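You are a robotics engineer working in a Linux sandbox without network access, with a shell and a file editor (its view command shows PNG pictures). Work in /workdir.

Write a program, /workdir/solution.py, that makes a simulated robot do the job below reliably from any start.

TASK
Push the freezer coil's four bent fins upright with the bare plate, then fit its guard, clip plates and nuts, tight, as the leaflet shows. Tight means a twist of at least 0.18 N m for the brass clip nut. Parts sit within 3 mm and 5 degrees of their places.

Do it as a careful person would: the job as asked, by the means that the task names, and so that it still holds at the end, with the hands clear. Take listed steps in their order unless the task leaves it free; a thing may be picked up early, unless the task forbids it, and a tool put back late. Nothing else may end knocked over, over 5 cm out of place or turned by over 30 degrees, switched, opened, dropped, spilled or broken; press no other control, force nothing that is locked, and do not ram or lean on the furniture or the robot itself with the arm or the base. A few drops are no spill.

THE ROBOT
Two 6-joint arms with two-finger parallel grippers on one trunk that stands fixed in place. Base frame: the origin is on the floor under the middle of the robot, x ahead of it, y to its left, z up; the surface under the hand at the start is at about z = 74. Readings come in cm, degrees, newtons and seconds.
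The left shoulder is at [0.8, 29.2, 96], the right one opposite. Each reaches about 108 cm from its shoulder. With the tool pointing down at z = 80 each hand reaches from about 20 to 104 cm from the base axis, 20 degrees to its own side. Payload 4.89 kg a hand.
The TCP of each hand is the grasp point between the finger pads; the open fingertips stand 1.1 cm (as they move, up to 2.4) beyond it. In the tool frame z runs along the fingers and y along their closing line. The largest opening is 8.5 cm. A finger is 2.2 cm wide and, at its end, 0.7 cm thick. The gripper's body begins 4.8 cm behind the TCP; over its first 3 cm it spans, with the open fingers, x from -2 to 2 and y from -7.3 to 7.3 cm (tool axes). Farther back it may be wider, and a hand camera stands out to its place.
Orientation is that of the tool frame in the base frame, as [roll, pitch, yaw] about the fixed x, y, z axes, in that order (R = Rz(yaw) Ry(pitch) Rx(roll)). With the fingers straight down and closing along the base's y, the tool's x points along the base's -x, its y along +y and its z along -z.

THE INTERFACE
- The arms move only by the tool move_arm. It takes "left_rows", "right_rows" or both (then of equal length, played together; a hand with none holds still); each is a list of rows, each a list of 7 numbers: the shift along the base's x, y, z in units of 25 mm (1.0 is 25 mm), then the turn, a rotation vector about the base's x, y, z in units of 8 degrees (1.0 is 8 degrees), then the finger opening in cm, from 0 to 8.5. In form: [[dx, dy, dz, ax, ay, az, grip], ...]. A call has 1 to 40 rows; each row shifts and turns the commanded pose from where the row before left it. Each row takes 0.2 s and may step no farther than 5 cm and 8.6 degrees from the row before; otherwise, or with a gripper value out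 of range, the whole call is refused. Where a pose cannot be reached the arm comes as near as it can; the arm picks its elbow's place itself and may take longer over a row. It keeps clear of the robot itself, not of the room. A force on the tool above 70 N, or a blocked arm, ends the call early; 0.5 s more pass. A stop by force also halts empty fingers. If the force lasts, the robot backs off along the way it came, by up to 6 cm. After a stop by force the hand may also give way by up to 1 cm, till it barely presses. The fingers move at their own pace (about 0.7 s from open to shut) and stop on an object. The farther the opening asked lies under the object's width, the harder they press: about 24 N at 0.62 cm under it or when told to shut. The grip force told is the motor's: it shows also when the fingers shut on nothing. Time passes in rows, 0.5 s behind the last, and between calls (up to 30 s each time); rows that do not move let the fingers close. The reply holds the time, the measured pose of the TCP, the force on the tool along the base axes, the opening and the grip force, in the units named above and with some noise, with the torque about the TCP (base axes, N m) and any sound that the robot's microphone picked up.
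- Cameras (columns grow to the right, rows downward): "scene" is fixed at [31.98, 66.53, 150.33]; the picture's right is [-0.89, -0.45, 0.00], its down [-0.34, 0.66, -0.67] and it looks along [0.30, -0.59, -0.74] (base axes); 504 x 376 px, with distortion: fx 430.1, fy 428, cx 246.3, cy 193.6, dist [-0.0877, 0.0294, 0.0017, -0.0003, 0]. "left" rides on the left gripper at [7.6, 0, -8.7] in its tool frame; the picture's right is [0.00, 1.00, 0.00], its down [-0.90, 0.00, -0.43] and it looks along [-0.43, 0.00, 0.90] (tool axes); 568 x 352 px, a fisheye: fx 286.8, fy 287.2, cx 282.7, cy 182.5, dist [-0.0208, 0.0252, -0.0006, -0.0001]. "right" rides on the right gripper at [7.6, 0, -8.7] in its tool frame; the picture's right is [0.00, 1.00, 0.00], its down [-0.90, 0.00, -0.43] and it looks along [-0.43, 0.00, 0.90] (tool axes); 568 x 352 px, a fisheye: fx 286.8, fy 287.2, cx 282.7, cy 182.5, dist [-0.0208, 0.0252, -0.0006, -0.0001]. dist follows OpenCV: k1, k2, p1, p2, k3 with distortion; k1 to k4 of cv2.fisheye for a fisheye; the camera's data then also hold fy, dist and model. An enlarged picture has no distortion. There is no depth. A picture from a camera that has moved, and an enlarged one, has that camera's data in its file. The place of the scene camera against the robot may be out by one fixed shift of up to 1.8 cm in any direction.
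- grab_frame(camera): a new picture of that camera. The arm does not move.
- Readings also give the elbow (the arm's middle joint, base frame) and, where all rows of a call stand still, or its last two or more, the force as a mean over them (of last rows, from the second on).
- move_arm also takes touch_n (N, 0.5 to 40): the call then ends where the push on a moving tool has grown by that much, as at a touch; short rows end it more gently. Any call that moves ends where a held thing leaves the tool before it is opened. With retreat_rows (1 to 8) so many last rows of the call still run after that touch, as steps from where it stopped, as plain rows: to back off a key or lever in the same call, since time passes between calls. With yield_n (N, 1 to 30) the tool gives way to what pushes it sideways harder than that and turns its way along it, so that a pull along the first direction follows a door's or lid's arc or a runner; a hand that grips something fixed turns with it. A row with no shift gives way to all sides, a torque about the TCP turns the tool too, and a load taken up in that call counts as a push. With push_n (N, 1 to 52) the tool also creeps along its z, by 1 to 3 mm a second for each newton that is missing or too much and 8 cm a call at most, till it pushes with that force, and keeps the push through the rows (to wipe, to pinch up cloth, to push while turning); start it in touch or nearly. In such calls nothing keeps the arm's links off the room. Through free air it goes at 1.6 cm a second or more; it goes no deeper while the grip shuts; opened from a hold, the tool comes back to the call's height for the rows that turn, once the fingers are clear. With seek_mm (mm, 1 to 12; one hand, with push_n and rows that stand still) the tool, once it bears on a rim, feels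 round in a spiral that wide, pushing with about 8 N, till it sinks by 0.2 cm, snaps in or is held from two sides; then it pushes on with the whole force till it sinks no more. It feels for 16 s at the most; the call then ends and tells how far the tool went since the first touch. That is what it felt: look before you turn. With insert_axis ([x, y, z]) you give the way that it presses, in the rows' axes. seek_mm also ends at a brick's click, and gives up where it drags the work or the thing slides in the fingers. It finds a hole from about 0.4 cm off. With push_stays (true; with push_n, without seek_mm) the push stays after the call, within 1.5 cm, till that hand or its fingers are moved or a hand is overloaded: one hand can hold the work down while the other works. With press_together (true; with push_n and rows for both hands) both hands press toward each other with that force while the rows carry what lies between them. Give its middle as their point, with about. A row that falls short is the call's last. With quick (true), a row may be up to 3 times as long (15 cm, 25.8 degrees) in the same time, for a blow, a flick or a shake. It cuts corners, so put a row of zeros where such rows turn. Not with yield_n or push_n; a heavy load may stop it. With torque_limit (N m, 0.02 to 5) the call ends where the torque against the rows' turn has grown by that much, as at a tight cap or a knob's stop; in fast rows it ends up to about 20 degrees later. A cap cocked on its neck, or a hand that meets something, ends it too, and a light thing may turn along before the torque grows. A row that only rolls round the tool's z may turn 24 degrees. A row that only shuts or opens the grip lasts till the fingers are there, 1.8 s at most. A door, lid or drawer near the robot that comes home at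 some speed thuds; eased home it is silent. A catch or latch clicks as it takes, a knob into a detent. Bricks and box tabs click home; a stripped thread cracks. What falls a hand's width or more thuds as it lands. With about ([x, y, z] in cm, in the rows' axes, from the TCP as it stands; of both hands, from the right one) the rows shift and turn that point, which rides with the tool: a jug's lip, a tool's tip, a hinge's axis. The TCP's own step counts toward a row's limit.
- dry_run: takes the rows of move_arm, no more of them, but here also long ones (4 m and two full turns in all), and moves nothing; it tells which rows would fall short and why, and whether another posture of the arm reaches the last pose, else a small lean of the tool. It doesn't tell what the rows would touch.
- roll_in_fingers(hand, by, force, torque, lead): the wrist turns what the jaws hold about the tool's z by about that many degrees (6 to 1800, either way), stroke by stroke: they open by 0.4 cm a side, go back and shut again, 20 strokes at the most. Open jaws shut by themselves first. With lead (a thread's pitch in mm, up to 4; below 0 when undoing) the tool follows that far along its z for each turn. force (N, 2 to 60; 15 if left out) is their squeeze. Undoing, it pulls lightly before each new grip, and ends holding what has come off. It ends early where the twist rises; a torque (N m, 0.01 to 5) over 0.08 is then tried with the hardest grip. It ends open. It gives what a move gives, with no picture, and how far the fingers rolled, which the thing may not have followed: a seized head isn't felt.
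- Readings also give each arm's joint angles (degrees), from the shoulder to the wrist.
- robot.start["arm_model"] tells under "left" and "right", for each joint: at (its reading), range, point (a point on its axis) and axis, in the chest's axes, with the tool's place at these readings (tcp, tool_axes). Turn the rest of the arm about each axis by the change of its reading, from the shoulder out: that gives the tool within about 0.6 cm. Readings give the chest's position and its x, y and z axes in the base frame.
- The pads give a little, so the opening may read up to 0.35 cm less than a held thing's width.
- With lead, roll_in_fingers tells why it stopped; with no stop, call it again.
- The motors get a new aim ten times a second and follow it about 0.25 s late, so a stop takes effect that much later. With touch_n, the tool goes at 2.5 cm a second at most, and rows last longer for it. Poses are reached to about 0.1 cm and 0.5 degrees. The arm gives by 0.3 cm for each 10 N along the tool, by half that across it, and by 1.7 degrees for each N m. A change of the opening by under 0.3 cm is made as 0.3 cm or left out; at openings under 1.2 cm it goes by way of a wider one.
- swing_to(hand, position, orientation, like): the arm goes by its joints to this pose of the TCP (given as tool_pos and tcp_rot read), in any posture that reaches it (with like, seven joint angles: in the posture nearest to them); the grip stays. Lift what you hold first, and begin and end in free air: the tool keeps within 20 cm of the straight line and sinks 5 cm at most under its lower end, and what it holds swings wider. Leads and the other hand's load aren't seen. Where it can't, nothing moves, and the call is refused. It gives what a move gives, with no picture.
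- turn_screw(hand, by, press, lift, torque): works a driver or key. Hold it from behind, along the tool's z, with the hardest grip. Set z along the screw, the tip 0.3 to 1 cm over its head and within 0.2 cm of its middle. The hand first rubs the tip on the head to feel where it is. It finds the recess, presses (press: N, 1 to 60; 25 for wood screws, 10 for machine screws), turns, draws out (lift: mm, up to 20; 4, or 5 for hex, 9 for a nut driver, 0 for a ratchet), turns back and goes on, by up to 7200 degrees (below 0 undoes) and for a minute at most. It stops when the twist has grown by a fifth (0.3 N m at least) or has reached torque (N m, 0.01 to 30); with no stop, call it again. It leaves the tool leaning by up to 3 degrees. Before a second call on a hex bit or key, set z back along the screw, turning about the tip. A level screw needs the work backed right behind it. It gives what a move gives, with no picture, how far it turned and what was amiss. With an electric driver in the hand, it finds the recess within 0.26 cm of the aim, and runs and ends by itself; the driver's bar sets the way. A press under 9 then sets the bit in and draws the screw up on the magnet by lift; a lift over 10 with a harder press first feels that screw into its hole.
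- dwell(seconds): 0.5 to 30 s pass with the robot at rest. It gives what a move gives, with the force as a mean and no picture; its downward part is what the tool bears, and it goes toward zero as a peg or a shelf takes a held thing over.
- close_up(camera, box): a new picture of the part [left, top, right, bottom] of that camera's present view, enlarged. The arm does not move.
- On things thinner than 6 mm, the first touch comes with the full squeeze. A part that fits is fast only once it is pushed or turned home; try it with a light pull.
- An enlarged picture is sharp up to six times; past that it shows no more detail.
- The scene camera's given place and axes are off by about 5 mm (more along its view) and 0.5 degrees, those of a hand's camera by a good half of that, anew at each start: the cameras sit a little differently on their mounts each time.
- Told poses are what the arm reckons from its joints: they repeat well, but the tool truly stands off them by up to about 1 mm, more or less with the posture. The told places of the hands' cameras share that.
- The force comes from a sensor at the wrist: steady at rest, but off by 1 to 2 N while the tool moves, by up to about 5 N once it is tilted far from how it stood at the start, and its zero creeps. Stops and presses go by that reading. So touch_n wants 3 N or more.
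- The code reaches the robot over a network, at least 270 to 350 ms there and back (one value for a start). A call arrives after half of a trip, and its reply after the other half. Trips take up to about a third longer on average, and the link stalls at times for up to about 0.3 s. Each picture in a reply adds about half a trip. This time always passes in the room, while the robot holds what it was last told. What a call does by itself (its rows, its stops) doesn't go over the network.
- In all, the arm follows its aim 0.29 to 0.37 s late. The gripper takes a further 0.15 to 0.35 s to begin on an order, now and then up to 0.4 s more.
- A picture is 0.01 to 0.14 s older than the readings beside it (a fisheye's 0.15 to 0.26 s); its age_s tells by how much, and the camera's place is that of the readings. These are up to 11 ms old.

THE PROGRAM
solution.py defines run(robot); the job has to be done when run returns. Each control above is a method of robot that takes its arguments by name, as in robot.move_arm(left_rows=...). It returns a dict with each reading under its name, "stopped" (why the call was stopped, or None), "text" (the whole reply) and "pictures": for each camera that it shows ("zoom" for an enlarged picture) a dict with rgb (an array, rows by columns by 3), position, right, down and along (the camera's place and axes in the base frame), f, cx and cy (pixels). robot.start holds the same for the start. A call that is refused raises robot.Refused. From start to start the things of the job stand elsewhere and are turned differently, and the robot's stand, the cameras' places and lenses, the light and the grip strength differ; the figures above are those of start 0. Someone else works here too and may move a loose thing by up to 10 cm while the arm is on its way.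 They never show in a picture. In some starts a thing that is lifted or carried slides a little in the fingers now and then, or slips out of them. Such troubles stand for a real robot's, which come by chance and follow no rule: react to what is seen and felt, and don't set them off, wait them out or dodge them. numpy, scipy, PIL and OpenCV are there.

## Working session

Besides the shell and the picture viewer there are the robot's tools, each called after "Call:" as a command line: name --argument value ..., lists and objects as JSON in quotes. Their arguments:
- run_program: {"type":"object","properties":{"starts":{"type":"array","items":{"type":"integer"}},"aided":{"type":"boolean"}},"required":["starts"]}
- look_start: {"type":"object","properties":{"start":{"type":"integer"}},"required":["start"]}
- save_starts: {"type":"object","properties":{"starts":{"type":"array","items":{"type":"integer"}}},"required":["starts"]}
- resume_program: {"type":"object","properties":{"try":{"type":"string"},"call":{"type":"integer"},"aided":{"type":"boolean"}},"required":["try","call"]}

Start 0 reads:
time_s: 0.0
left_tool_pos: [55.52, 7.57, 106.7]
left_tcp_rot: [180.0, 0.0, 180.0]
left_contact_force: [0.0, 0.3, 0.0]
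left_ft_torque: [-0.05, 0.0, -0.01]
left_opening: 8.52
left_gripper_force: 0.1
left_joint angles: [21.9, 13.8, 0.0, 85.6, 99.4, 90.0, 21.9]
left_elbow: [15.08, 37.62, 137.28]
right_tool_pos: [64.09, -38.21, 103.36]
right_tcp_rot: [180.0, 0.0, -180.0]
right_contact_force: [-0.5, -0.3, 0.0]
right_ft_torque: [0.05, -0.07, 0.0]
right_opening: 8.52
right_gripper_force: 0.0
right_joint angles: [-9.6, 11.9, 0.0, 92.9, 104.8, 90.0, -9.6]
right_elbow: [14.72, -42.78, 137.59]
chest position: [-0.03, -0.02, 96.0]
chest axes: [[1.0, -0.0002, 0.0], [0.0002, 1.0, 0.0], [0.0, 0.0, 1.0]]
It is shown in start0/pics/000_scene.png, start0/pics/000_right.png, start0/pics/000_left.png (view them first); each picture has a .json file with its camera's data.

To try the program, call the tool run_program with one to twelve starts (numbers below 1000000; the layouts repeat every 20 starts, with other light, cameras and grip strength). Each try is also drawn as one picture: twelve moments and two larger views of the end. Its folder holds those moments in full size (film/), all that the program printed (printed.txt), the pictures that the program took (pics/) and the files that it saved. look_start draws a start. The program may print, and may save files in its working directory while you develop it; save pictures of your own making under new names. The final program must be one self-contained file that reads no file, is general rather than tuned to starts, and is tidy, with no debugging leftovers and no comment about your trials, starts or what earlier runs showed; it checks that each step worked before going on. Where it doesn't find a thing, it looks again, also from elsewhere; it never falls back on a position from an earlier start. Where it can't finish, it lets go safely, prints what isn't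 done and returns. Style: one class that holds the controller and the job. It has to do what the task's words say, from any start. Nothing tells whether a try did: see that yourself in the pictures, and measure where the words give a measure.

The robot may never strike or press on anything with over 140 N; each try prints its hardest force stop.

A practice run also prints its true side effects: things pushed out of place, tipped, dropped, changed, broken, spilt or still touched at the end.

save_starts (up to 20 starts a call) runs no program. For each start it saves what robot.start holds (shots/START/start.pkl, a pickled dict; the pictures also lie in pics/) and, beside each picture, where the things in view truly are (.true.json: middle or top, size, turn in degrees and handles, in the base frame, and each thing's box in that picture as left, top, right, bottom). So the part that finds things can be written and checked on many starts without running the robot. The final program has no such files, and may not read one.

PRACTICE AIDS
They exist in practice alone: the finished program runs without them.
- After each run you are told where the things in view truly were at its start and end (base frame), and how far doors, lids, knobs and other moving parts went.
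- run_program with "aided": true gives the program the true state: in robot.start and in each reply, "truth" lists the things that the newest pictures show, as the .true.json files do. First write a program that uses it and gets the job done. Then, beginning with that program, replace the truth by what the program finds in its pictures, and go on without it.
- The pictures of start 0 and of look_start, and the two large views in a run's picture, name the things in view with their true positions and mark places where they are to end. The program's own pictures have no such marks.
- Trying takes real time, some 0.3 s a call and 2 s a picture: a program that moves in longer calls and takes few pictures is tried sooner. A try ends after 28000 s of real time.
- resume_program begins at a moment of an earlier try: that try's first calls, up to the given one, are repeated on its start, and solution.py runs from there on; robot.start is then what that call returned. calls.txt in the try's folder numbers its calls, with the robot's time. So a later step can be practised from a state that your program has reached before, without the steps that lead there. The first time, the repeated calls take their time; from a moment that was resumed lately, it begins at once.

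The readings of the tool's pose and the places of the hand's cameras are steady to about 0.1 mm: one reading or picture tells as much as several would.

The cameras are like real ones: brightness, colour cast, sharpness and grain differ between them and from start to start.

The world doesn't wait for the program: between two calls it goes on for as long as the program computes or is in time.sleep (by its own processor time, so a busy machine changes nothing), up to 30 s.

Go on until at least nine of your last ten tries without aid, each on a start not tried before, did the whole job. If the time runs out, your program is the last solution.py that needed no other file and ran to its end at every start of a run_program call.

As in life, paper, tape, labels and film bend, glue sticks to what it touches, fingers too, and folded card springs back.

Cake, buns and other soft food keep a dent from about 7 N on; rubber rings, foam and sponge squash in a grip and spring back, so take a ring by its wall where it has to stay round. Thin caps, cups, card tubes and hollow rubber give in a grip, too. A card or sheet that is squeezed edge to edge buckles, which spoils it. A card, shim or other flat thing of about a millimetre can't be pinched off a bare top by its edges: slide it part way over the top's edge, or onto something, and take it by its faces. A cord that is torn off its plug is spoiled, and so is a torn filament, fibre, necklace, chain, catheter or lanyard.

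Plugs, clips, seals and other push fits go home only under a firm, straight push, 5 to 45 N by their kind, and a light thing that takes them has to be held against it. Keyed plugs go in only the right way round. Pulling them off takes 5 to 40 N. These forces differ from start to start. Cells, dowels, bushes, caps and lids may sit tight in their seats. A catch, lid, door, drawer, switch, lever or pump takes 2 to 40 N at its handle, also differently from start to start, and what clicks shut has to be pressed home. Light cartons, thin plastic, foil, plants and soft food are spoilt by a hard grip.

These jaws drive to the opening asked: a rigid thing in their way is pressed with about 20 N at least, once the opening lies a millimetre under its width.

```bash
cd /workdir; ls -laR . | head -50; cat start0/pics/*.json; nproc; free -g; python3 -c "import cv2, scipy, numpy; print(cv2.__version__, scipy.__version__, numpy.__version__)"
```

```text
.:
total 16
drwxr-xr-x  4 agent agent 4096 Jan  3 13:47 .
drwxr-xr-x 22 root  root  4096 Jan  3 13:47 ..
drwxr-xr-x  2 agent agent 4096 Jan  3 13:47 pics
drwxr-xr-x  3 agent agent 4096 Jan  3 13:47 start0

./pics:
total 8
drwxr-xr-x 2 agent agent 4096 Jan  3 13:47 .
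drwxr-xr-x 4 agent agent 4096 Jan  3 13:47 ..

./start0:
total 12
drwxr-xr-x 3 agent agent 4096 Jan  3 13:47 .
drwxr-xr-x 4 agent agent 4096 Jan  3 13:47 ..
drwxr-xr-x 2 agent agent 4096 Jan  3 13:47 pics

./start0/pics:
total 936
drwxr-xr-x 2 agent agent   4096 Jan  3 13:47 .
drwxr-xr-x 3 agent agent   4096 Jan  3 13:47 ..
-rw-r--r-- 1 agent agent    270 Jan  1  1970 000_left.json
-rw-r--r-- 1 agent agent 303110 Jan  1  1970 000_left.png
-rw-r--r-- 1 agent agent    273 Jan  1  1970 000_right.json
-rw-r--r-- 1 agent agent 296710 Jan  1  1970 000_right.png
-rw-r--r-- 1 agent agent    275 Jan  1  1970 000_scene.json
-rw-r--r-- 1 agent agent 330227 Jan  1  1970 000_scene.png
{"position": [47.86, 7.69, 115.29], "right": [0.0002, 1.0, -0.0008], "down": [0.9028, 0.0001, 0.4301], "along": [0.4301, -0.0007, -0.9028], "f": 286.8, "cx": 282.7, "cy": 182.5, "fy": 287.2, "dist": [-0.0208, 0.0252, -0.0006, -0.0001], "model": "fisheye", "age_s": 0.18}{"position": [56.43, -38.25, 112.06], "right": [0.0001, 1.0, -0.0005], "down": [0.9027, 0.0001, 0.4304], "along": [0.4304, -0.0005, -0.9027], "f": 286.8, "cx": 282.7, "cy": 182.5, "fy": 287.2, "dist": [-0.0208, 0.0252, -0.0006, -0.0001], "model": "fisheye", "age_s": 0.183}{"position": [31.98, 66.53, 150.33], "right": [-0.8906, -0.4548, 0.0], "down": [-0.3388, 0.6635, -0.6671], "along": [0.3034, -0.5941, -0.745], "f": 430.1, "cx": 246.3, "cy": 193.6, "fy": 428.0, "dist": [-0.0877, 0.0294, 0.0017, -0.0003, 0], "model": "radial", "age_s": 0.071}2
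               total        used        free      shared  buff/cache   available
Mem:               3           0           3           0           0           3
Swap:              0           0           0
4.12.0 1.16.1 2.3.5
```

View /workdir/start0/pics/000_scene.png

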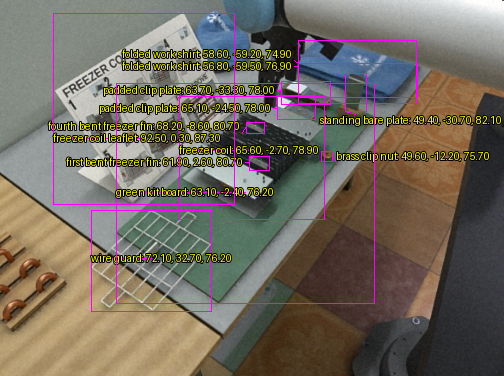

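View /workdir/start0/pics/000_right.png

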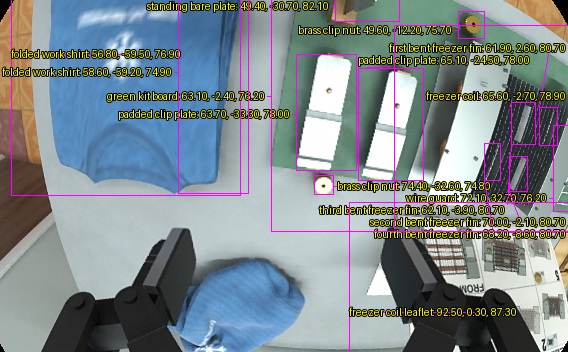

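View /workdir/start0/pics/000_left.png

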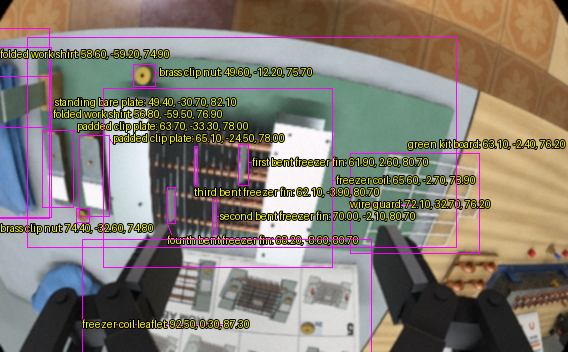

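Call:
save_starts --starts '[0,1,2,3,4,5,6,7,8,9,10,11,12,13,14,15,16,17,18,19]'

```text
shots/0: start.pkl, pics/000_scene.true.json, pics/000_right.true.json, pics/000_left.true.json
shots/1: start.pkl, pics/000_scene.true.json, pics/000_right.true.json, pics/000_left.true.json
shots/2: start.pkl, pics/000_scene.true.json, pics/000_right.true.json, pics/000_left.true.json
shots/3: start.pkl, pics/000_scene.true.json, pics/000_right.true.json, pics/000_left.true.json
shots/4: start.pkl, pics/000_scene.true.json, pics/000_right.true.json, pics/000_left.true.json
shots/5: start.pkl, pics/000_scene.true.json, pics/000_right.true.json, pics/000_left.true.json
shots/6: start.pkl, pics/000_scene.true.json, pics/000_right.true.json, pics/000_left.true.json
shots/7: start.pkl, pics/000_scene.true.json, pics/000_right.true.json, pics/000_left.true.json
shots/8: start.pkl, pics/000_scene.true.json, pics/000_right.true.json, pics/000_left.true.json
shots/9: start.pkl, pics/000_scene.true.json, pics/000_right.true.json, pics/000_left.true.json
shots/10: start.pkl, pics/000_scene.true.json, pics/000_right.true.json, pics/000_left.true.json
shots/11: start.pkl, pics/000_scene.true.json, pics/000_right.true.json, pics/000_left.true.json
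shots/12: start.pkl, pics/000_scene.true.json, pics/000_right.true.json, pics/000_left.true.json
shots/13: start.pkl, pics/000_scene.true.json, pics/000_right.true.json, pics/000_left.true.json
shots/14: start.pkl, pics/000_scene.true.json, pics/000_right.true.json, pics/000_left.true.json
shots/15: start.pkl, pics/000_scene.true.json, pics/000_right.true.json, pics/000_left.true.json
shots/16: start.pkl, pics/000_scene.true.json, pics/000_right.true.json, pics/000_left.true.json
shots/17: start.pkl, pics/000_scene.true.json, pics/000_right.true.json, pics/000_left.true.json
shots/18: start.pkl, pics/000_scene.true.json, pics/000_right.true.json, pics/000_left.true.json
shots/19: start.pkl, pics/000_scene.true.json, pics/000_right.true.json, pics/000_left.true.json
```

```bash
cd /workdir; cat > solution.py <<'E'
import numpy as np
from PIL import Image
def run(robot):
    print({k:(v if k not in('pictures',) else list(v)) for k,v in robot.start.items()})
    for i,box in enumerate([[50,10,240,200],[55,15,195,120],[85,80,235,200],[170,90,330,220],[260,60,380,160],[85,200,225,320]]):
        r=robot.close_up(camera='scene',box=box)
        print(r['text'])
        p=r['pictures']['zoom']
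        print({k:v for k,v in p.items() if k!='rgb'},p['rgb'].shape)
E
```

```text
(no output)
```

Call:
run_program --starts '[0]' --aided true

```text
start 0: the program ran to its end; ended at 3 s after 6 calls; force stops 0; side effects: none; picture: runs/002_start0/film.png
truly, at the start (base frame, cm): wire guard middle [72.1, 32.7, 76.2], turned -97.0 degrees; padded clip plate middle [65.1, -24.5, 78.0], turned -9.0 degrees; padded clip plate middle [63.7, -33.3, 78.0], turned -9.0 degrees; brass clip nut middle [74.4, -32.6, 74.8], turned -55.0 degrees; brass clip nut middle [49.6, -12.2, 75.7], turned -172.0 degrees; standing bare plate middle [49.4, -30.7, 82.1], turned 81.0 degrees; first bent freezer fin middle [61.9, 2.6, 80.7], turned to 22.0 degrees (shut 0.0, open 33.0); third bent freezer fin middle [62.1, -3.9, 80.7], turned to 22.0 degrees (shut 0.0, open 33.0); second bent freezer fin middle [70.0, -2.1, 80.7], turned to 22.0 degrees (shut 0.0, open 33.0); freezer coil middle [65.6, -2.7, 78.9], turned -99.0 degrees; fourth bent freezer fin middle [68.2, -8.6, 80.7], turned to 22.0 degrees (shut 0.0, open 33.0); folded work shirt middle [56.8, -59.5, 76.9], turned -98.0 degrees; green kit board middle [63.1, -2.4, 76.2], turned -99.0 degrees; folded work shirt middle [58.6, -59.2, 74.9], turned -100.0 degrees; freezer coil leaflet middle [92.5, 0.3, 87.3], turned -96.0 degrees
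truly, at the end (base frame, cm): wire guard middle [72.1, 32.7, 76.2], turned -97.0 degrees; padded clip plate middle [65.1, -24.5, 78.0], turned -9.0 degrees; padded clip plate middle [63.7, -33.3, 78.0], turned -9.0 degrees; brass clip nut middle [74.4, -32.6, 74.8], turned -55.0 degrees; brass clip nut middle [49.6, -12.2, 75.7], turned -172.0 degrees; standing bare plate middle [49.4, -30.7, 82.1], turned 81.0 degrees; first bent freezer fin middle [61.9, 2.6, 80.7], turned to 22.0 degrees (shut 0.0, open 33.0); third bent freezer fin middle [62.1, -3.9, 80.7], turned to 22.0 degrees (shut 0.0, open 33.0); second bent freezer fin middle [70.0, -2.1, 80.7], turned to 22.0 degrees (shut 0.0, open 33.0); freezer coil middle [65.6, -2.7, 78.9], turned -99.0 degrees; fourth bent freezer fin middle [68.2, -8.6, 80.7], turned to 22.0 degrees (shut 0.0, open 33.0); folded work shirt middle [56.8, -59.5, 76.9], turned -98.0 degrees; green kit board middle [63.1, -2.4, 76.2], turned -99.0 degrees; folded work shirt middle [58.6, -59.2, 74.9], turned -100.0 degrees; freezer coil leaflet middle [92.5, 0.3, 87.3], turned -96.0 degrees
truly, parts that move: first bent freezer fin turns from 0 (shut) to 33 (open) degrees: 22 at the start, 22 to 22 on the way, 22 at the end; third bent freezer fin turns from 0 (shut) to 33 (open) degrees: 22 at the start, 22 to 22 on the way, 22 at the end; second bent freezer fin turns from 0 (shut) to 33 (open) degrees: 22 at the start, 22 to 22 on the way, 22 at the end; fourth bent freezer fin turns from 0 (shut) to 33 (open) degrees: 22 at the start, 22 to 22 on the way, 22 at the end
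001], [0.0002, -0.0002, -1.0]]}, 'right': {'at': [-9.56, 11.89, 0.0, 92.91, 104.83, 89.99, -9.55], 'range': [[-170.0, 170.0], [-95.0, 112.0], [0.0, 0.0], [2.0, 164.0], [-66.0, 273.0], [-170.0, 170.0], [-175.0, 175.0]], 'point': [[6.0, -42.0, 0.0], [8.29, -28.39, 0.0], [8.29, -28.39, 0.0], [14.75, -42.77, 41.59], [52.13, -49.06, 31.57], [54.24, -36.54, 31.57], [64.1, -38.2, 21.58]], 'axis': [[0.0, 0.0, 1.0], [0.1662, 0.9861, 0.0], [0.0, 0.0, 0.0], [0.1662, 0.9861, 0.0], [-0.1662, -0.9861, 0.0], [-0.9861, 0.1662, -0.0004], [0.0004, 0.0001, -1.0]], 'slides': [False, False, False, False, False, False, False], 'tcp': [64.11, -38.2, 7.37], 'tool_axes': [[-1.0, 0.0002, -0.0004], [0.0002, 1.0, 0.0001], [0.0004, 0.0001, -1.0]]}}}
1.91 times; it has an f, cx and cy of its own
{'position': array([ 31.98,  66.53, 150.33]), 'right': array([-0.8906, -0.4548,  0.    ]), 'down': array([-0.3388,  0.6635, -0.6671]), 'along': array([ 0.3034, -0.5941, -0.745 ]), 'f': 820.0, 'cx': 451.3, 'cy': 364.1, 'age_s': 0.061} (376, 504, 3)
3.38 times; it has an f, cx and cy of its own
{'position': array([ 31.98,  66.53, 150.33]), 'right': array([-0.8906, -0.4548,  0.    ]), 'down': array([-0.3388,  0.6635, -0.6671]), 'along': array([ 0.3034, -0.5941, -0.745 ]), 'f': 1454.6, 'cx': 672.9, 'cy': 627.5, 'age_s': 0.064} (376, 504, 3)
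3.06 times; it has an f, cx and cy of its own
{'position': array([ 31.98,  66.53, 150.33]), 'right': array([-0.8906, -0.4548,  0.    ]), 'down': array([-0.3388,  0.6635, -0.6671]), 'along': array([ 0.3034, -0.5941, -0.745 ]), 'f': 1317.4, 'cx': 520.9, 'cy': 356.7, 'age_s': 0.048} (376, 504, 3)
2.86 times; it has an f, cx and cy of its own
{'position': array([ 31.98,  66.53, 150.33]), 'right': array([-0.8906, -0.4548,  0.    ]), 'down': array([-0.3388,  0.6635, -0.6671]), 'along': array([ 0.3034, -0.5941, -0.745 ]), 'f': 1229.2, 'cx': 241.1, 'cy': 300.5, 'age_s': 0.055} (376, 504, 3)
3.65 times; it has an f, cx and cy of its own
{'position': array([ 31.98,  66.53, 150.33]), 'right': array([-0.8906, -0.4548,  0.    ]), 'down': array([-0.3388,  0.6635, -0.6671]), 'along': array([ 0.3034, -0.5941, -0.745 ]), 'f': 1571.8, 'cx': -22.0, 'cy': 499.9, 'age_s': 0.058} (376, 504, 3)
3.07 times; it has an f, cx and cy of its own
{'position': array([ 31.98,  66.53, 150.33]), 'right': array([-0.8906, -0.4548,  0.    ]), 'down': array([-0.3388,  0.6635, -0.6671]), 'along': array([ 0.3034, -0.5941, -0.745 ]), 'f': 1319.3, 'cx': 536.3, 'cy': -19.7, 'age_s': 0.098} (376, 504, 3)
```

```bash
cd /workdir; ls -R runs shots/0; cat runs/002_start0/printed.txt | head -c 9000; echo; cat shots/0/pics/000_left.true.json
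```

```text
runs:
002_start0

runs/002_start0:
calls.txt
film
film.png
pics
printed.txt
solution.py

runs/002_start0/film:
00_0s.png
01_0s.png
02_0s.png
03_0s.png
04_0s.png
05_0s.png
06_3s.png
07_3s.png
08_3s.png
09_3s.png
10_3s.png
11_3s.png

runs/002_start0/pics:
000_left.json
000_left.png
000_right.json
000_right.png
000_scene.json
000_scene.png
001_zoom.json
001_zoom.png
002_zoom.json
002_zoom.png
003_zoom.json
003_zoom.png
004_zoom.json
004_zoom.png
005_zoom.json
005_zoom.png
006_zoom.json
006_zoom.png

shots/0:
pics
start.pkl

shots/0/pics:
000_left.json
000_left.png
000_left.true.json
000_right.json
000_right.png
000_right.true.json
000_scene.json
000_scene.png
000_scene.true.json
{'stopped': None, 'text': 'time_s: 0.0\nleft_tool_pos: [55.52, 7.57, 106.7]\nleft_tcp_rot: [180.0, 0.0, 180.0]\nleft_contact_force: [0.0, 0.3, 0.0]\nleft_ft_torque: [-0.05, 0.0, -0.01]\nleft_opening: 8.52\nleft_gripper_force: 0.1\nleft_joint angles: [21.9, 13.8, 0.0, 85.6, 99.4, 90.0, 21.9]\nleft_elbow: [15.08, 37.62, 137.28]\nright_tool_pos: [64.09, -38.21, 103.36]\nright_tcp_rot: [180.0, 0.0, -180.0]\nright_contact_force: [-0.5, -0.3, 0.0]\nright_ft_torque: [0.05, -0.07, 0.0]\nright_opening: 8.52\nright_gripper_force: 0.0\nright_joint angles: [-9.6, 11.9, 0.0, 92.9, 104.8, 90.0, -9.6]\nright_elbow: [14.72, -42.78, 137.59]\nchest position: [-0.03, -0.02, 96.0]\nchest axes: [[1.0, -0.0002, 0.0], [0.0002, 1.0, 0.0], [0.0, 0.0, 1.0]]', 'time_s': 0.0, 'left_tool_pos': [55.52, 7.57, 106.7], 'left_tcp_rot': [180.0, 0.0, 180.0], 'left_contact_force': [0.0, 0.3, 0.0], 'left_ft_torque': [-0.05, 0.0, -0.01], 'left_opening': 8.52, 'left_gripper_force': 0.1, 'left_joint angles': [21.9, 13.8, 0.0, 85.6, 99.4, 90.0, 21.9], 'left_elbow': [15.08, 37.62, 137.28], 'right_tool_pos': [64.09, -38.21, 103.36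], 'right_tcp_rot': [180.0, 0.0, -180.0], 'right_contact_force': [-0.5, -0.3, 0.0], 'right_ft_torque': [0.05, -0.07, 0.0], 'right_opening': 8.52, 'right_gripper_force': 0.0, 'right_joint angles': [-9.6, 11.9, 0.0, 92.9, 104.8, 90.0, -9.6], 'right_elbow': [14.72, -42.78, 137.59], 'chest position': [-0.03, -0.02, 96.0], 'chest axes': [[1.0, -0.0002, 0.0], [0.0002, 1.0, 0.0], [0.0, 0.0, 1.0]], 'truth': [{'name': 'wire guard', 'centre': [72.1, 32.7, 76.2], 'size': [27.3, 17.3, 2.7], 'yaw': -97.0, 'tilt': 0, 'foot_top_z': [74.8, 77.7], 'handles': [[72.1, 32.7, 76.6]]}, {'name': 'padded clip plate', 'centre': [65.1, -24.5, 78.0], 'size': [14.4, 4.4, 0.6], 'yaw': -9.0, 'tilt': 0, 'foot_top_z': [77.7, 78.3]}, {'name': 'padded clip plate', 'centre': [63.7, -33.3, 78.0], 'size': [14.4, 4.4, 0.6], 'yaw': -9.0, 'tilt': 0, 'foot_top_z': [77.7, 78.3]}, {'name': 'brass clip nut', 'centre': [74.4, -32.6, 74.8], 'size': [2.7, 2.7, 1.7], 'yaw': -55.0, 'tilt': 0, 'foot_top_z': [74.0, 75.7]}, {'name': 'brass clip nut', 'centre': [49.6, -12.2, 75.7], 'size': [2.7, 2.7, 1.7], 'yaw': -172.0, 'tilt': 0, 'foot_top_z': [74.9, 76.6]}, {'name': 'standing bare plate', 'centre': [49.4, -30.7, 82.1], 'size': [14.4, 4.5, 0.5], 'yaw': 81.0, 'tilt': 91, 'foot_top_z': [74.9, 89.2]}, {'name': 'first bent freezer fin', 'centre': [61.9, 2.6, 80.7], 'moves': 'turns', 'axis': [0.99, -0.16, 0.0], 'pivot': [61.9, 2.9, 79.9], 'now': 22.0, 'shut_open': [0.0, 33.0]}, {'name': 'third bent freezer fin', 'centre': [62.1, -3.9, 80.7], 'moves': 'turns', 'axis': [-0.99, 0.16, 0.0], 'pivot': [62.0, -4.2, 79.9], 'now': 22.0, 'shut_open': [0.0, 33.0]}, {'name': 'second bent freezer fin', 'centre': [70.0, -2.1, 80.7], 'moves': 'turns', 'axis': [-0.99, 0.16, 0.0], 'pivot': [69.9, -2.4, 79.9], 'now': 22.0, 'shut_open': [0.0, 33.0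]}, {'name': 'freezer coil', 'centre': [65.6, -2.7, 78.9], 'size': [30.4, 21.6, 8.0], 'yaw': -99.0, 'tilt': 0, 'foot_top_z': [74.9, 82.8]}, {'name': 'fourth bent freezer fin', 'centre': [68.2, -8.6, 80.7], 'moves': 'turns', 'axis': [0.99, -0.16, 0.0], 'pivot': [68.3, -8.2, 79.9], 'now': 22.0, 'shut_open': [0.0, 33.0]}, {'name': 'folded work shirt', 'centre': [56.8, -59.5, 76.9], 'size': [28.6, 37.2, 2.0], 'yaw': -98.0, 'tilt': 0, 'foot_top_z': [76.0, 77.9]}, {'name': 'green kit board', 'centre': [63.1, -2.4, 76.2], 'size': [72.0, 29.0, 4.4], 'yaw': -99.0, 'tilt': 0, 'foot_top_z': [74.0, 78.4]}, {'name': 'folded work shirt', 'centre': [58.6, -59.2, 74.9], 'size': [28.6, 37.2, 2.0], 'yaw': -100.0, 'tilt': 0, 'foot_top_z': [73.6, 76.2]}, {'name': 'freezer coil leaflet', 'centre': [92.5, 0.3, 87.3], 'size': [42.0, 19.3, 26.5], 'yaw': -96.0, 'tilt': 0, 'foot_top_z': [74.0, 100.5]}], 'pictures': ['scene', 'right', 'left'], 'arm_model': {'left': {'at': [21.94, 13.77, 0.01, 85.58, 99.36, 90.0, 21.93], 'range': [[-170.0, 170.0], [-95.0, 112.0], [0.0, 0.0], [2.0, 164.0], [-66.0, 273.0], [-170.0, 170.0], [-175.0, 175.0]], 'point': [[6.0, 42.0, 0.0], [0.84, 29.2, 0.0], [0.84, 29.2, 0.0], [15.12, 37.57, 41.28], [51.0, 23.12, 34.91], [46.25, 11.34, 34.91], [55.53, 7.6, 24.91]], 'axis': [[0.0, 0.0, -1.0], [0.3736, 0.9276, 0.0], [0.0, 0.0, 0.0], [0.3736, 0.9276, 0.0], [-0.3736, -0.9276, 0.0], [0.9276, -0.3736, 0.0002], [-0.0002, 0.0002, 1.0]], 'slides': [False, False, False, False, False, False, False], 'tcp': [55.53, 7.6, 10.71], 'tool_axes': [[-1.0, 0.0002, -0.0002], [0.0002, 1.0, -0.0001], [0.0002, -0.0002, -1.0]]}, 'right': {'at': [-9.56, 11.89, 0.0, 92.91, 104.83, 89.99, -9.55], 'range': [[-170.0, 170.0], [-95.0, 112.0], [0.0, 0.0], [2.0, 164.0], [-66.0, 273.0], [-170.0, 170.0], [-175.0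, 175.0]], 'point': [[6.0, -42.0, 0.0], [8.29, -28.39, 0.0], [8.29, -28.39, 0.0], [14.75, -42.77, 41.59], [52.13, -49.06, 31.57], [54.24, -36.54, 31.57], [64.1, -38.2, 21.58]], 'axis': [[0.0, 0.0, 1.0], [0.1662, 0.9861, 0.0], [0.0, 0.0, 0.0], [0.1662, 0.9861, 0.0], [-0.1662, -0.9861, 0.0], [-0.9861, 0.1662, -0.0004], [0.0004, 0.0001, -1.0]], 'slides': [False, False, False, False, False, False, False], 'tcp': [64.11, -38.2, 7.37], 'tool_axes': [[-1.0, 0.0002, -0.0004], [0.0002, 1.0, 0.0001], [0.0004, 0.0001, -1.0]]}}}
1.91 times; it has an f, cx and cy of its own
{'position': array([ 31.98,  66.53, 150.33]), 'right': array([-0.8906, -0.4548,  0.    ]), 'down': array([-0.3388,  0.6635, -0.6671]), 'along': array([ 0.3034, -0.5941, -0.745 ]), 'f': 820.0, 'cx': 451.3, 'cy': 364.1, 'age_s': 0.061} (376, 504, 3)
3.38 times; it has an f, cx and cy of its own
{'position': array([ 31.98,  66.53, 150.33]), 'right': array([-0.8906, -0.4548,  0.    ]), 'down': array([-0.3388,  0.6635, -0.6671]), 'along': array([ 0.3034, -0.5941, -0.745 ]), 'f': 1454.6, 'cx': 672.9, 'cy': 627.5, 'age_s': 0.064} (376, 504, 3)
3.06 times; it has an f, cx and cy of its own
{'position': array([ 31.98,  66.53, 150.33]), 'right': array([-0.8906, -0.4548,  0.    ]), 'down': array([-0.3388,  0.6635, -0.6671]), 'along': array([ 0.3034, -0.5941, -0.745 ]), 'f': 1317.4, 'cx': 520.9, 'cy': 356.7, 'age_s': 0.048} (376, 504, 3)
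2.86 times; it has an f, cx and cy of its own
{'position': array([ 31.98,  66.53, 150.33]), 'right': array([-0.8906, -0.4548,  0.    ]), 'down': array([-0.3388,  0.6635, -0.6671]), 'along': array([ 0.3034, -0.5941, -0.745 ]), 'f': 1229.2, 'cx': 241.1, 'cy': 300.5, 'age_s': 0.055} (376, 504, 3)
3.65 times; it has an f, cx and cy of its own
{'position': array([ 31.98,  66.53, 150.33]), 'right': array([-0.8906, -0.4548,  0.    ]), 'down': array([-0.3388,  0.6635, -0.6671]), 'along': array([ 0.3034, -0.5941, -0.745 ]), 'f': 1571.8, 'cx': -22.0, 'cy': 499.9, 'age_s': 0.058} (376, 504, 3)
3.07 times; it has an f, cx and cy of its own
{'position': array([ 31.98,  66.53, 150.33]), 'right': array([-0.8906, -0.4548,  0.    ]), 'down': array([-0.3388,  0.6635, -0.6671]), 'along': array([ 0.3034, -0.5941, -0.745 ]), 'f': 1319.3, 'cx': 536.3, 'cy': -19.7, 'age_s': 0.098} (376, 504, 3)

{"time_s": 0.0, "things": [{"name": "wire guard", "centre": [72.1, 32.7, 76.2], "size": [27.3, 17.3, 2.7], "yaw": -97.0, "tilt": 0, "foot_top_z": [74.8, 77.7], "handles": [[72.1, 32.7, 76.6]], "box": [350, 153, 479, 253]}, {"name": "padded clip plate", "centre": [65.1, -24.5, 78.0], "size": [14.4, 4.4, 0.6], "yaw": -9.0, "tilt": 0, "foot_top_z": [77.7, 78.3], "box": [79, 135, 109, 216]}, {"name": "padded clip plate", "centre": [63.7, -33.3, 78.0], "size": [14.4, 4.4, 0.6], "yaw": -9.0, "tilt": 0, "foot_top_z": [77.7, 78.3], "box": [42, 130, 73, 207]}, {"name": "brass clip nut", "centre": [74.4, -32.6, 74.8], "size": [2.7, 2.7, 1.7], "yaw": -55.0, "tilt": 0, "foot_top_z": [74.0, 75.7], "box": [76, 208, 89, 222]}, {"name": "brass clip nut", "centre": [49.6, -12.2, 75.7], "size": [2.7, 2.7, 1.7], "yaw": -172.0, "tilt": 0, "foot_top_z": [74.9, 76.6], "box": [133, 64, 155, 86]}, {"name": "standing bare plate",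 "centre": [49.4, -30.7, 82.1], "size": [14.4, 4.5, 0.5], "yaw": 81.0, "tilt": 91, "foot_top_z": [74.9, 89.2], "box": [-11, 76, 51, 127]}, {"name": "first bent freezer fin", "centre": [61.9, 2.6, 80.7], "moves": "turns", "axis": [0.99, -0.16, 0.0], "pivot": [61.9, 2.9, 79.9], "now": 22.0, "shut_open": [0.0, 33.0], "box": [238, 144, 248, 185]}, {"name": "third bent freezer fin", "centre": [62.1, -3.9, 80.7], "moves": "turns", "axis": [-0.99, 0.16, 0.0], "pivot": [62.0, -4.2, 79.9], "now": 22.0, "shut_open": [0.0, 33.0], "box": [194, 146, 197, 184]}, {"name": "second bent freezer fin", "centre": [70.0, -2.1, 80.7], "moves": "turns", "axis": [-0.99, 0.16, 0.0], "pivot": [69.9, -2.4, 79.9], "now": 22.0, "shut_open": [0.0, 33.0], "box": [212, 199, 216, 234]}, {"name": "freezer coil", "centre": [65.6, -2.7, 78.9], "size": [30.4, 21.6, 8.0], "yaw": -99.0, "tilt": 0, "foot_top_z": [74.9, 82.8], "box": [103, 88, 332, 267]}, {"name": "fourth bent freezer fin", "centre": [68.2, -8.6, 80.7], "moves": "turns", "axis": [0.99, -0.16, 0.0], "pivot": [68.3, -8.2, 79.9], "now": 22.0, "shut_open": [0.0, 33.0], "box": [167, 187, 175, 223]}, {"name": "folded work shirt", "centre": [56.8, -59.5, 76.9], "size": [28.6, 37.2, 2.0], "yaw": -98.0, "tilt": 0, "foot_top_z": [76.0, 77.9], "box": [-46, 28, 49, 218]}, {"name": "green kit board", "centre": [63.1, -2.4, 76.2], "size": [72.0, 29.0, 4.4], "yaw": -99.0, "tilt": 0, "foot_top_z": [74.0, 78.4], "box": [27, 37, 456, 247]}, {"name": "folded work shirt", "centre": [58.6, -59.2, 74.9], "size": [28.6, 37.2, 2.0], "yaw": -100.0, "tilt": 0, "foot_top_z": [73.6, 76.2], "box": [-10, 47, 51, 217]}, {"name": "freezer coil leaflet", "centre": [92.5, 0.3, 87.3], "size": [42.0, 19.3, 26.5], "yaw": -96.0, "tilt": 0, "foot_top_z": [74.0, 100.5], "box": [82, 239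, 371, 415]}]}
```

View /workdir/runs/002_start0/pics/001_zoom.png

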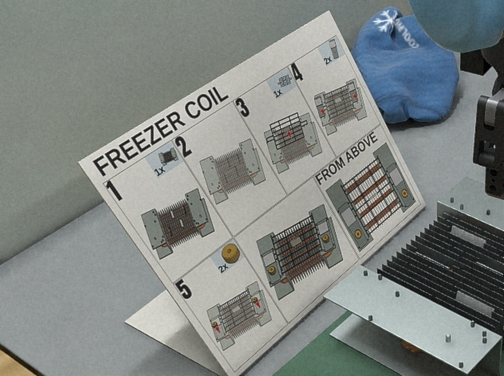

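View /workdir/runs/002_start0/pics/004_zoom.png

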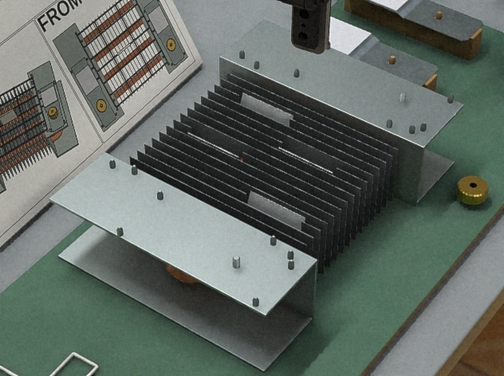

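View /workdir/runs/002_start0/pics/005_zoom.png

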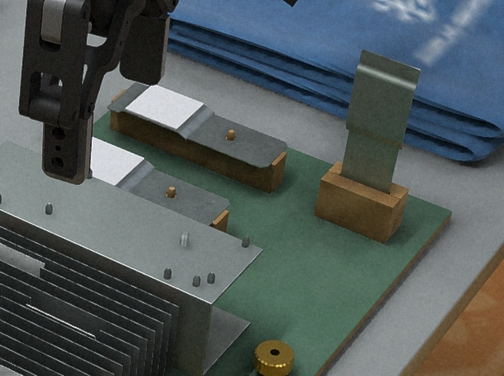

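View /workdir/runs/002_start0/film.png

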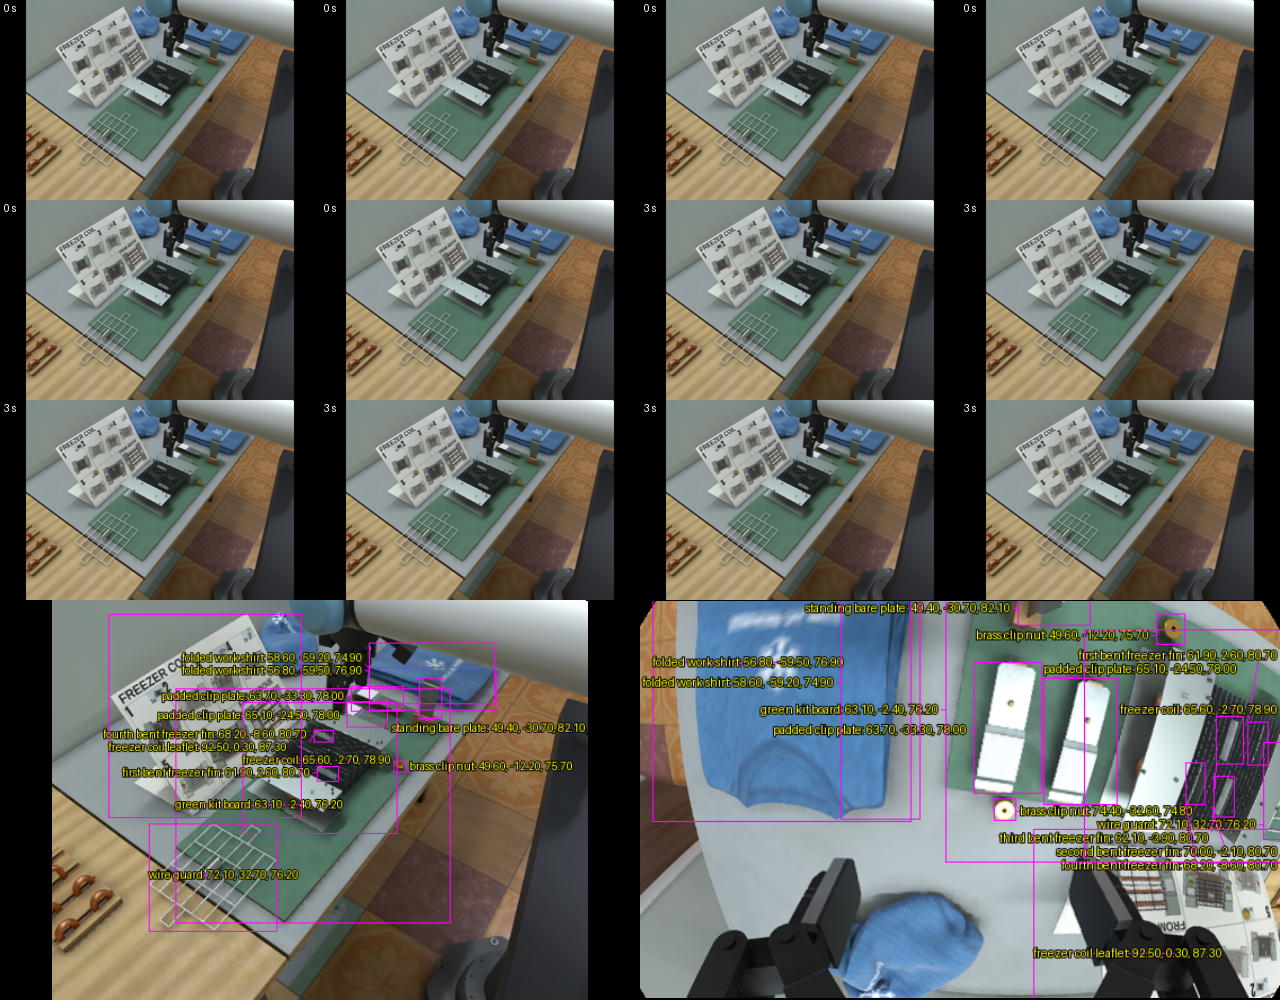

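```bash
cd /workdir; mkdir -p dev; cat > dev/mont.py <<'E'
import sys
from PIL import Image, ImageDraw
def mont(files,out,cols=2,scale=1.0,labels=None):
    ims=[Image.open(f).convert('RGB') if isinstance(f,str) else Image.fromarray(f) for f in files]
    ims=[i.resize((int(i.width*scale),int(i.height*scale)),Image.LANCZOS) if scale!=1 else i for i in ims]
    w=max(i.width for i in ims);h=max(i.height for i in ims)
    rows=(len(ims)+cols-1)//cols
    M=Image.new('RGB',(w*cols,h*rows))
    for k,i in enumerate(ims):
        M.paste(i,((k%cols)*w,(k//cols)*h))
        t=labels[k] if labels else (files[k][-28:] if isinstance(files[k],str) else str(k))
        ImageDraw.Draw(M).text(((k%cols)*w+3,(k//cols)*h+3),t,fill=(255,0,255))
    M.save(out)
if __name__=='__main__':
    mont(sys.argv[4:],sys.argv[1],int(sys.argv[2]),float(sys.argv[3]))
E
python3 dev/mont.py /tmp/a.png 4 0.8 $(for i in $(seq 0 19); do echo shots/$i/pics/000_scene.png; done)
python3 - <<'E'
import pickle,json
for i in range(20):
    s=pickle.load(open(f'/workdir/shots/{i}/start.pkl','rb'))
    T={}
    for c in ['scene','left','right']:
        for t in json.load(open(f'/workdir/shots/{i}/pics/000_{c}.true.json'))['things']:
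            T[(t['name'],tuple(t['centre']))]=t
    print(i,s['left_tool_pos'],s['left_tcp_rot'],s['right_tool_pos'],s['right_tcp_rot'],s['pictures']['scene']['position'],s['chest position'])
    for k,t in sorted(T.items()):
        if any(w in k[0] for w in ['coil','nut','plate','guard','board']) : print('    ',k[0],t['centre'],t.get('yaw'),t.get('size'),t.get('tilt'))
    if i>3: break
E
```

```text
0 [55.52, 7.57, 106.7] [180.0, 0.0, 180.0] [64.09, -38.21, 103.36] [180.0, 0.0, -180.0] [ 31.98  66.53 150.33] [-0.03, -0.02, 96.0]
     brass clip nut [49.6, -12.2, 75.7] -172.0 [2.7, 2.7, 1.7] 0
     brass clip nut [74.4, -32.6, 74.8] -55.0 [2.7, 2.7, 1.7] 0
     freezer coil [65.6, -2.7, 78.9] -99.0 [30.4, 21.6, 8.0] 0
     freezer coil leaflet [92.5, 0.3, 87.3] -96.0 [42.0, 19.3, 26.5] 0
     green kit board [63.1, -2.4, 76.2] -99.0 [72.0, 29.0, 4.4] 0
     padded clip plate [63.7, -33.3, 78.0] -9.0 [14.4, 4.4, 0.6] 0
     padded clip plate [65.1, -24.5, 78.0] -9.0 [14.4, 4.4, 0.6] 0
     standing bare plate [49.4, -30.7, 82.1] 81.0 [14.4, 4.5, 0.5] 91
     wire guard [72.1, 32.7, 76.2] -97.0 [27.3, 17.3, 2.7] 0
1 [62.64, 11.27, 102.29] [180.0, 0.0, 180.0] [66.11, -43.06, 108.33] [180.0, 0.0, 180.0] [ 41.59 -45.58 169.  ] [0.01, -0.0, 95.97]
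     brass clip nut [57.9, -26.5, 75.7] 5.0 [2.7, 2.7, 1.7] 0
     brass clip nut [83.4, -31.1, 75.7] 137.0 [2.7, 2.7, 1.7] 0
     freezer coil [68.7, 1.9, 78.9] -80.0 [30.4, 21.6, 8.0] 0
     freezer coil leaflet [96.9, 4.1, 87.3] -77.0 [42.0, 19.3, 26.5] 0
     green kit board [66.2, 1.5, 76.2] -80.0 [72.0, 29.0, 4.4] 0
     padded clip plate [75.4, -18.7, 78.0] 10.0 [14.4, 4.4, 0.6] 0
     padded clip plate [76.9, -27.6, 78.0] 10.0 [14.4, 4.4, 0.6] 0
     standing bare plate [62.6, -29.8, 82.1] 100.0 [14.4, 4.5, 0.5] 91
     wire guard [65.0, 36.2, 76.2] -155.0 [27.3, 17.3, 2.7] 0
2 [54.82, 11.74, 109.6] [-180.0, 0.0, 180.0] [49.37, -35.65, 111.89] [180.0, 0.1, -179.9] [ 14.41  67.92 148.5 ] [-0.01, -0.01, 96.0]
     brass clip nut [51.2, -15.5, 75.7] 126.0 [2.7, 2.7, 1.7] 0
     brass clip nut [59.4, -25.3, 75.7] 160.0 [2.7, 2.7, 1.7] 0
     freezer coil [68.8, 0.0, 78.9] -94.0 [30.4, 21.6, 8.0] 0
     green kit board [66.3, 0.2, 76.2] -94.0 [72.0, 29.0, 4.4] 0
     padded clip plate [69.5, -30.6, 78.0] -4.0 [14.4, 4.4, 0.6] 0
     padded clip plate [70.1, -21.6, 78.0] -4.0 [14.4, 4.4, 0.6] 0
     standing bare plate [55.0, -29.2, 82.1] 86.0 [14.4, 4.5, 0.5] 91
     wire guard [68.2, 34.1, 76.2] -139.0 [27.3, 17.3, 2.7] 0
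3 [55.46, 8.39, 103.84] [180.0, 0.0, 180.0] [55.52, -32.64, 101.97] [180.0, 0.0, 180.0] [ 65.19 -67.73 144.32] [-0.0, 0.01, 96.0]
     brass clip nut [61.6, -34.7, 75.7] 48.0 [2.7, 2.7, 1.7] 0
     brass clip nut [68.4, -26.9, 75.7] -3.0 [2.7, 2.7, 1.7] 0
     freezer coil [71.9, -0.2, 78.9] -86.0 [30.4, 21.6, 8.0] 0
     green kit board [69.4, -0.4, 76.2] -86.0 [72.0, 29.0, 4.4] 0
     padded clip plate [76.3, -21.5, 78.0] 4.0 [14.4, 4.4, 0.6] 0
     padded clip plate [76.8, -30.5, 78.0] 4.0 [14.4, 4.4, 0.6] 0
     standing bare plate [62.4, -31.1, 82.1] 94.0 [14.4, 4.5, 0.5] 91
     wire guard [70.3, 33.4, 76.2] 82.0 [27.3, 17.3, 2.7] 0
4 [54.86, 11.43, 102.56] [180.0, 0.0, -180.0] [63.92, -46.23, 101.55] [179.8, 0.0, 179.9] [ 16.54 -19.33 176.34] [0.01, -0.01, 95.99]
     brass clip nut [35.2, -15.9, 75.7] -40.0 [2.7, 2.7, 1.7] 0
     brass clip nut [58.2, -37.3, 75.7] -171.0 [2.7, 2.7, 1.7] 0
     freezer coil [50.3, -2.8, 78.9] -91.0 [30.4, 21.6, 8.0] 0
     freezer coil leaflet [75.8, 1.7, 87.3] -89.0 [42.0, 19.3, 26.5] 0
     green kit board [47.8, -2.8, 76.2] -91.0 [72.0, 29.0, 4.4] 0
     padded clip plate [52.9, -33.3, 78.0] -1.0 [14.4, 4.4, 0.6] 0
     padded clip plate [53.0, -24.3, 78.0] -1.0 [14.4, 4.4, 0.6] 0
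     standing bare plate [38.4, -32.8, 82.1] 89.0 [14.4, 4.5, 0.5] 91
     wire guard [48.1, 23.8, 76.2] -1.0 [27.3, 17.3, 2.7] 0
```

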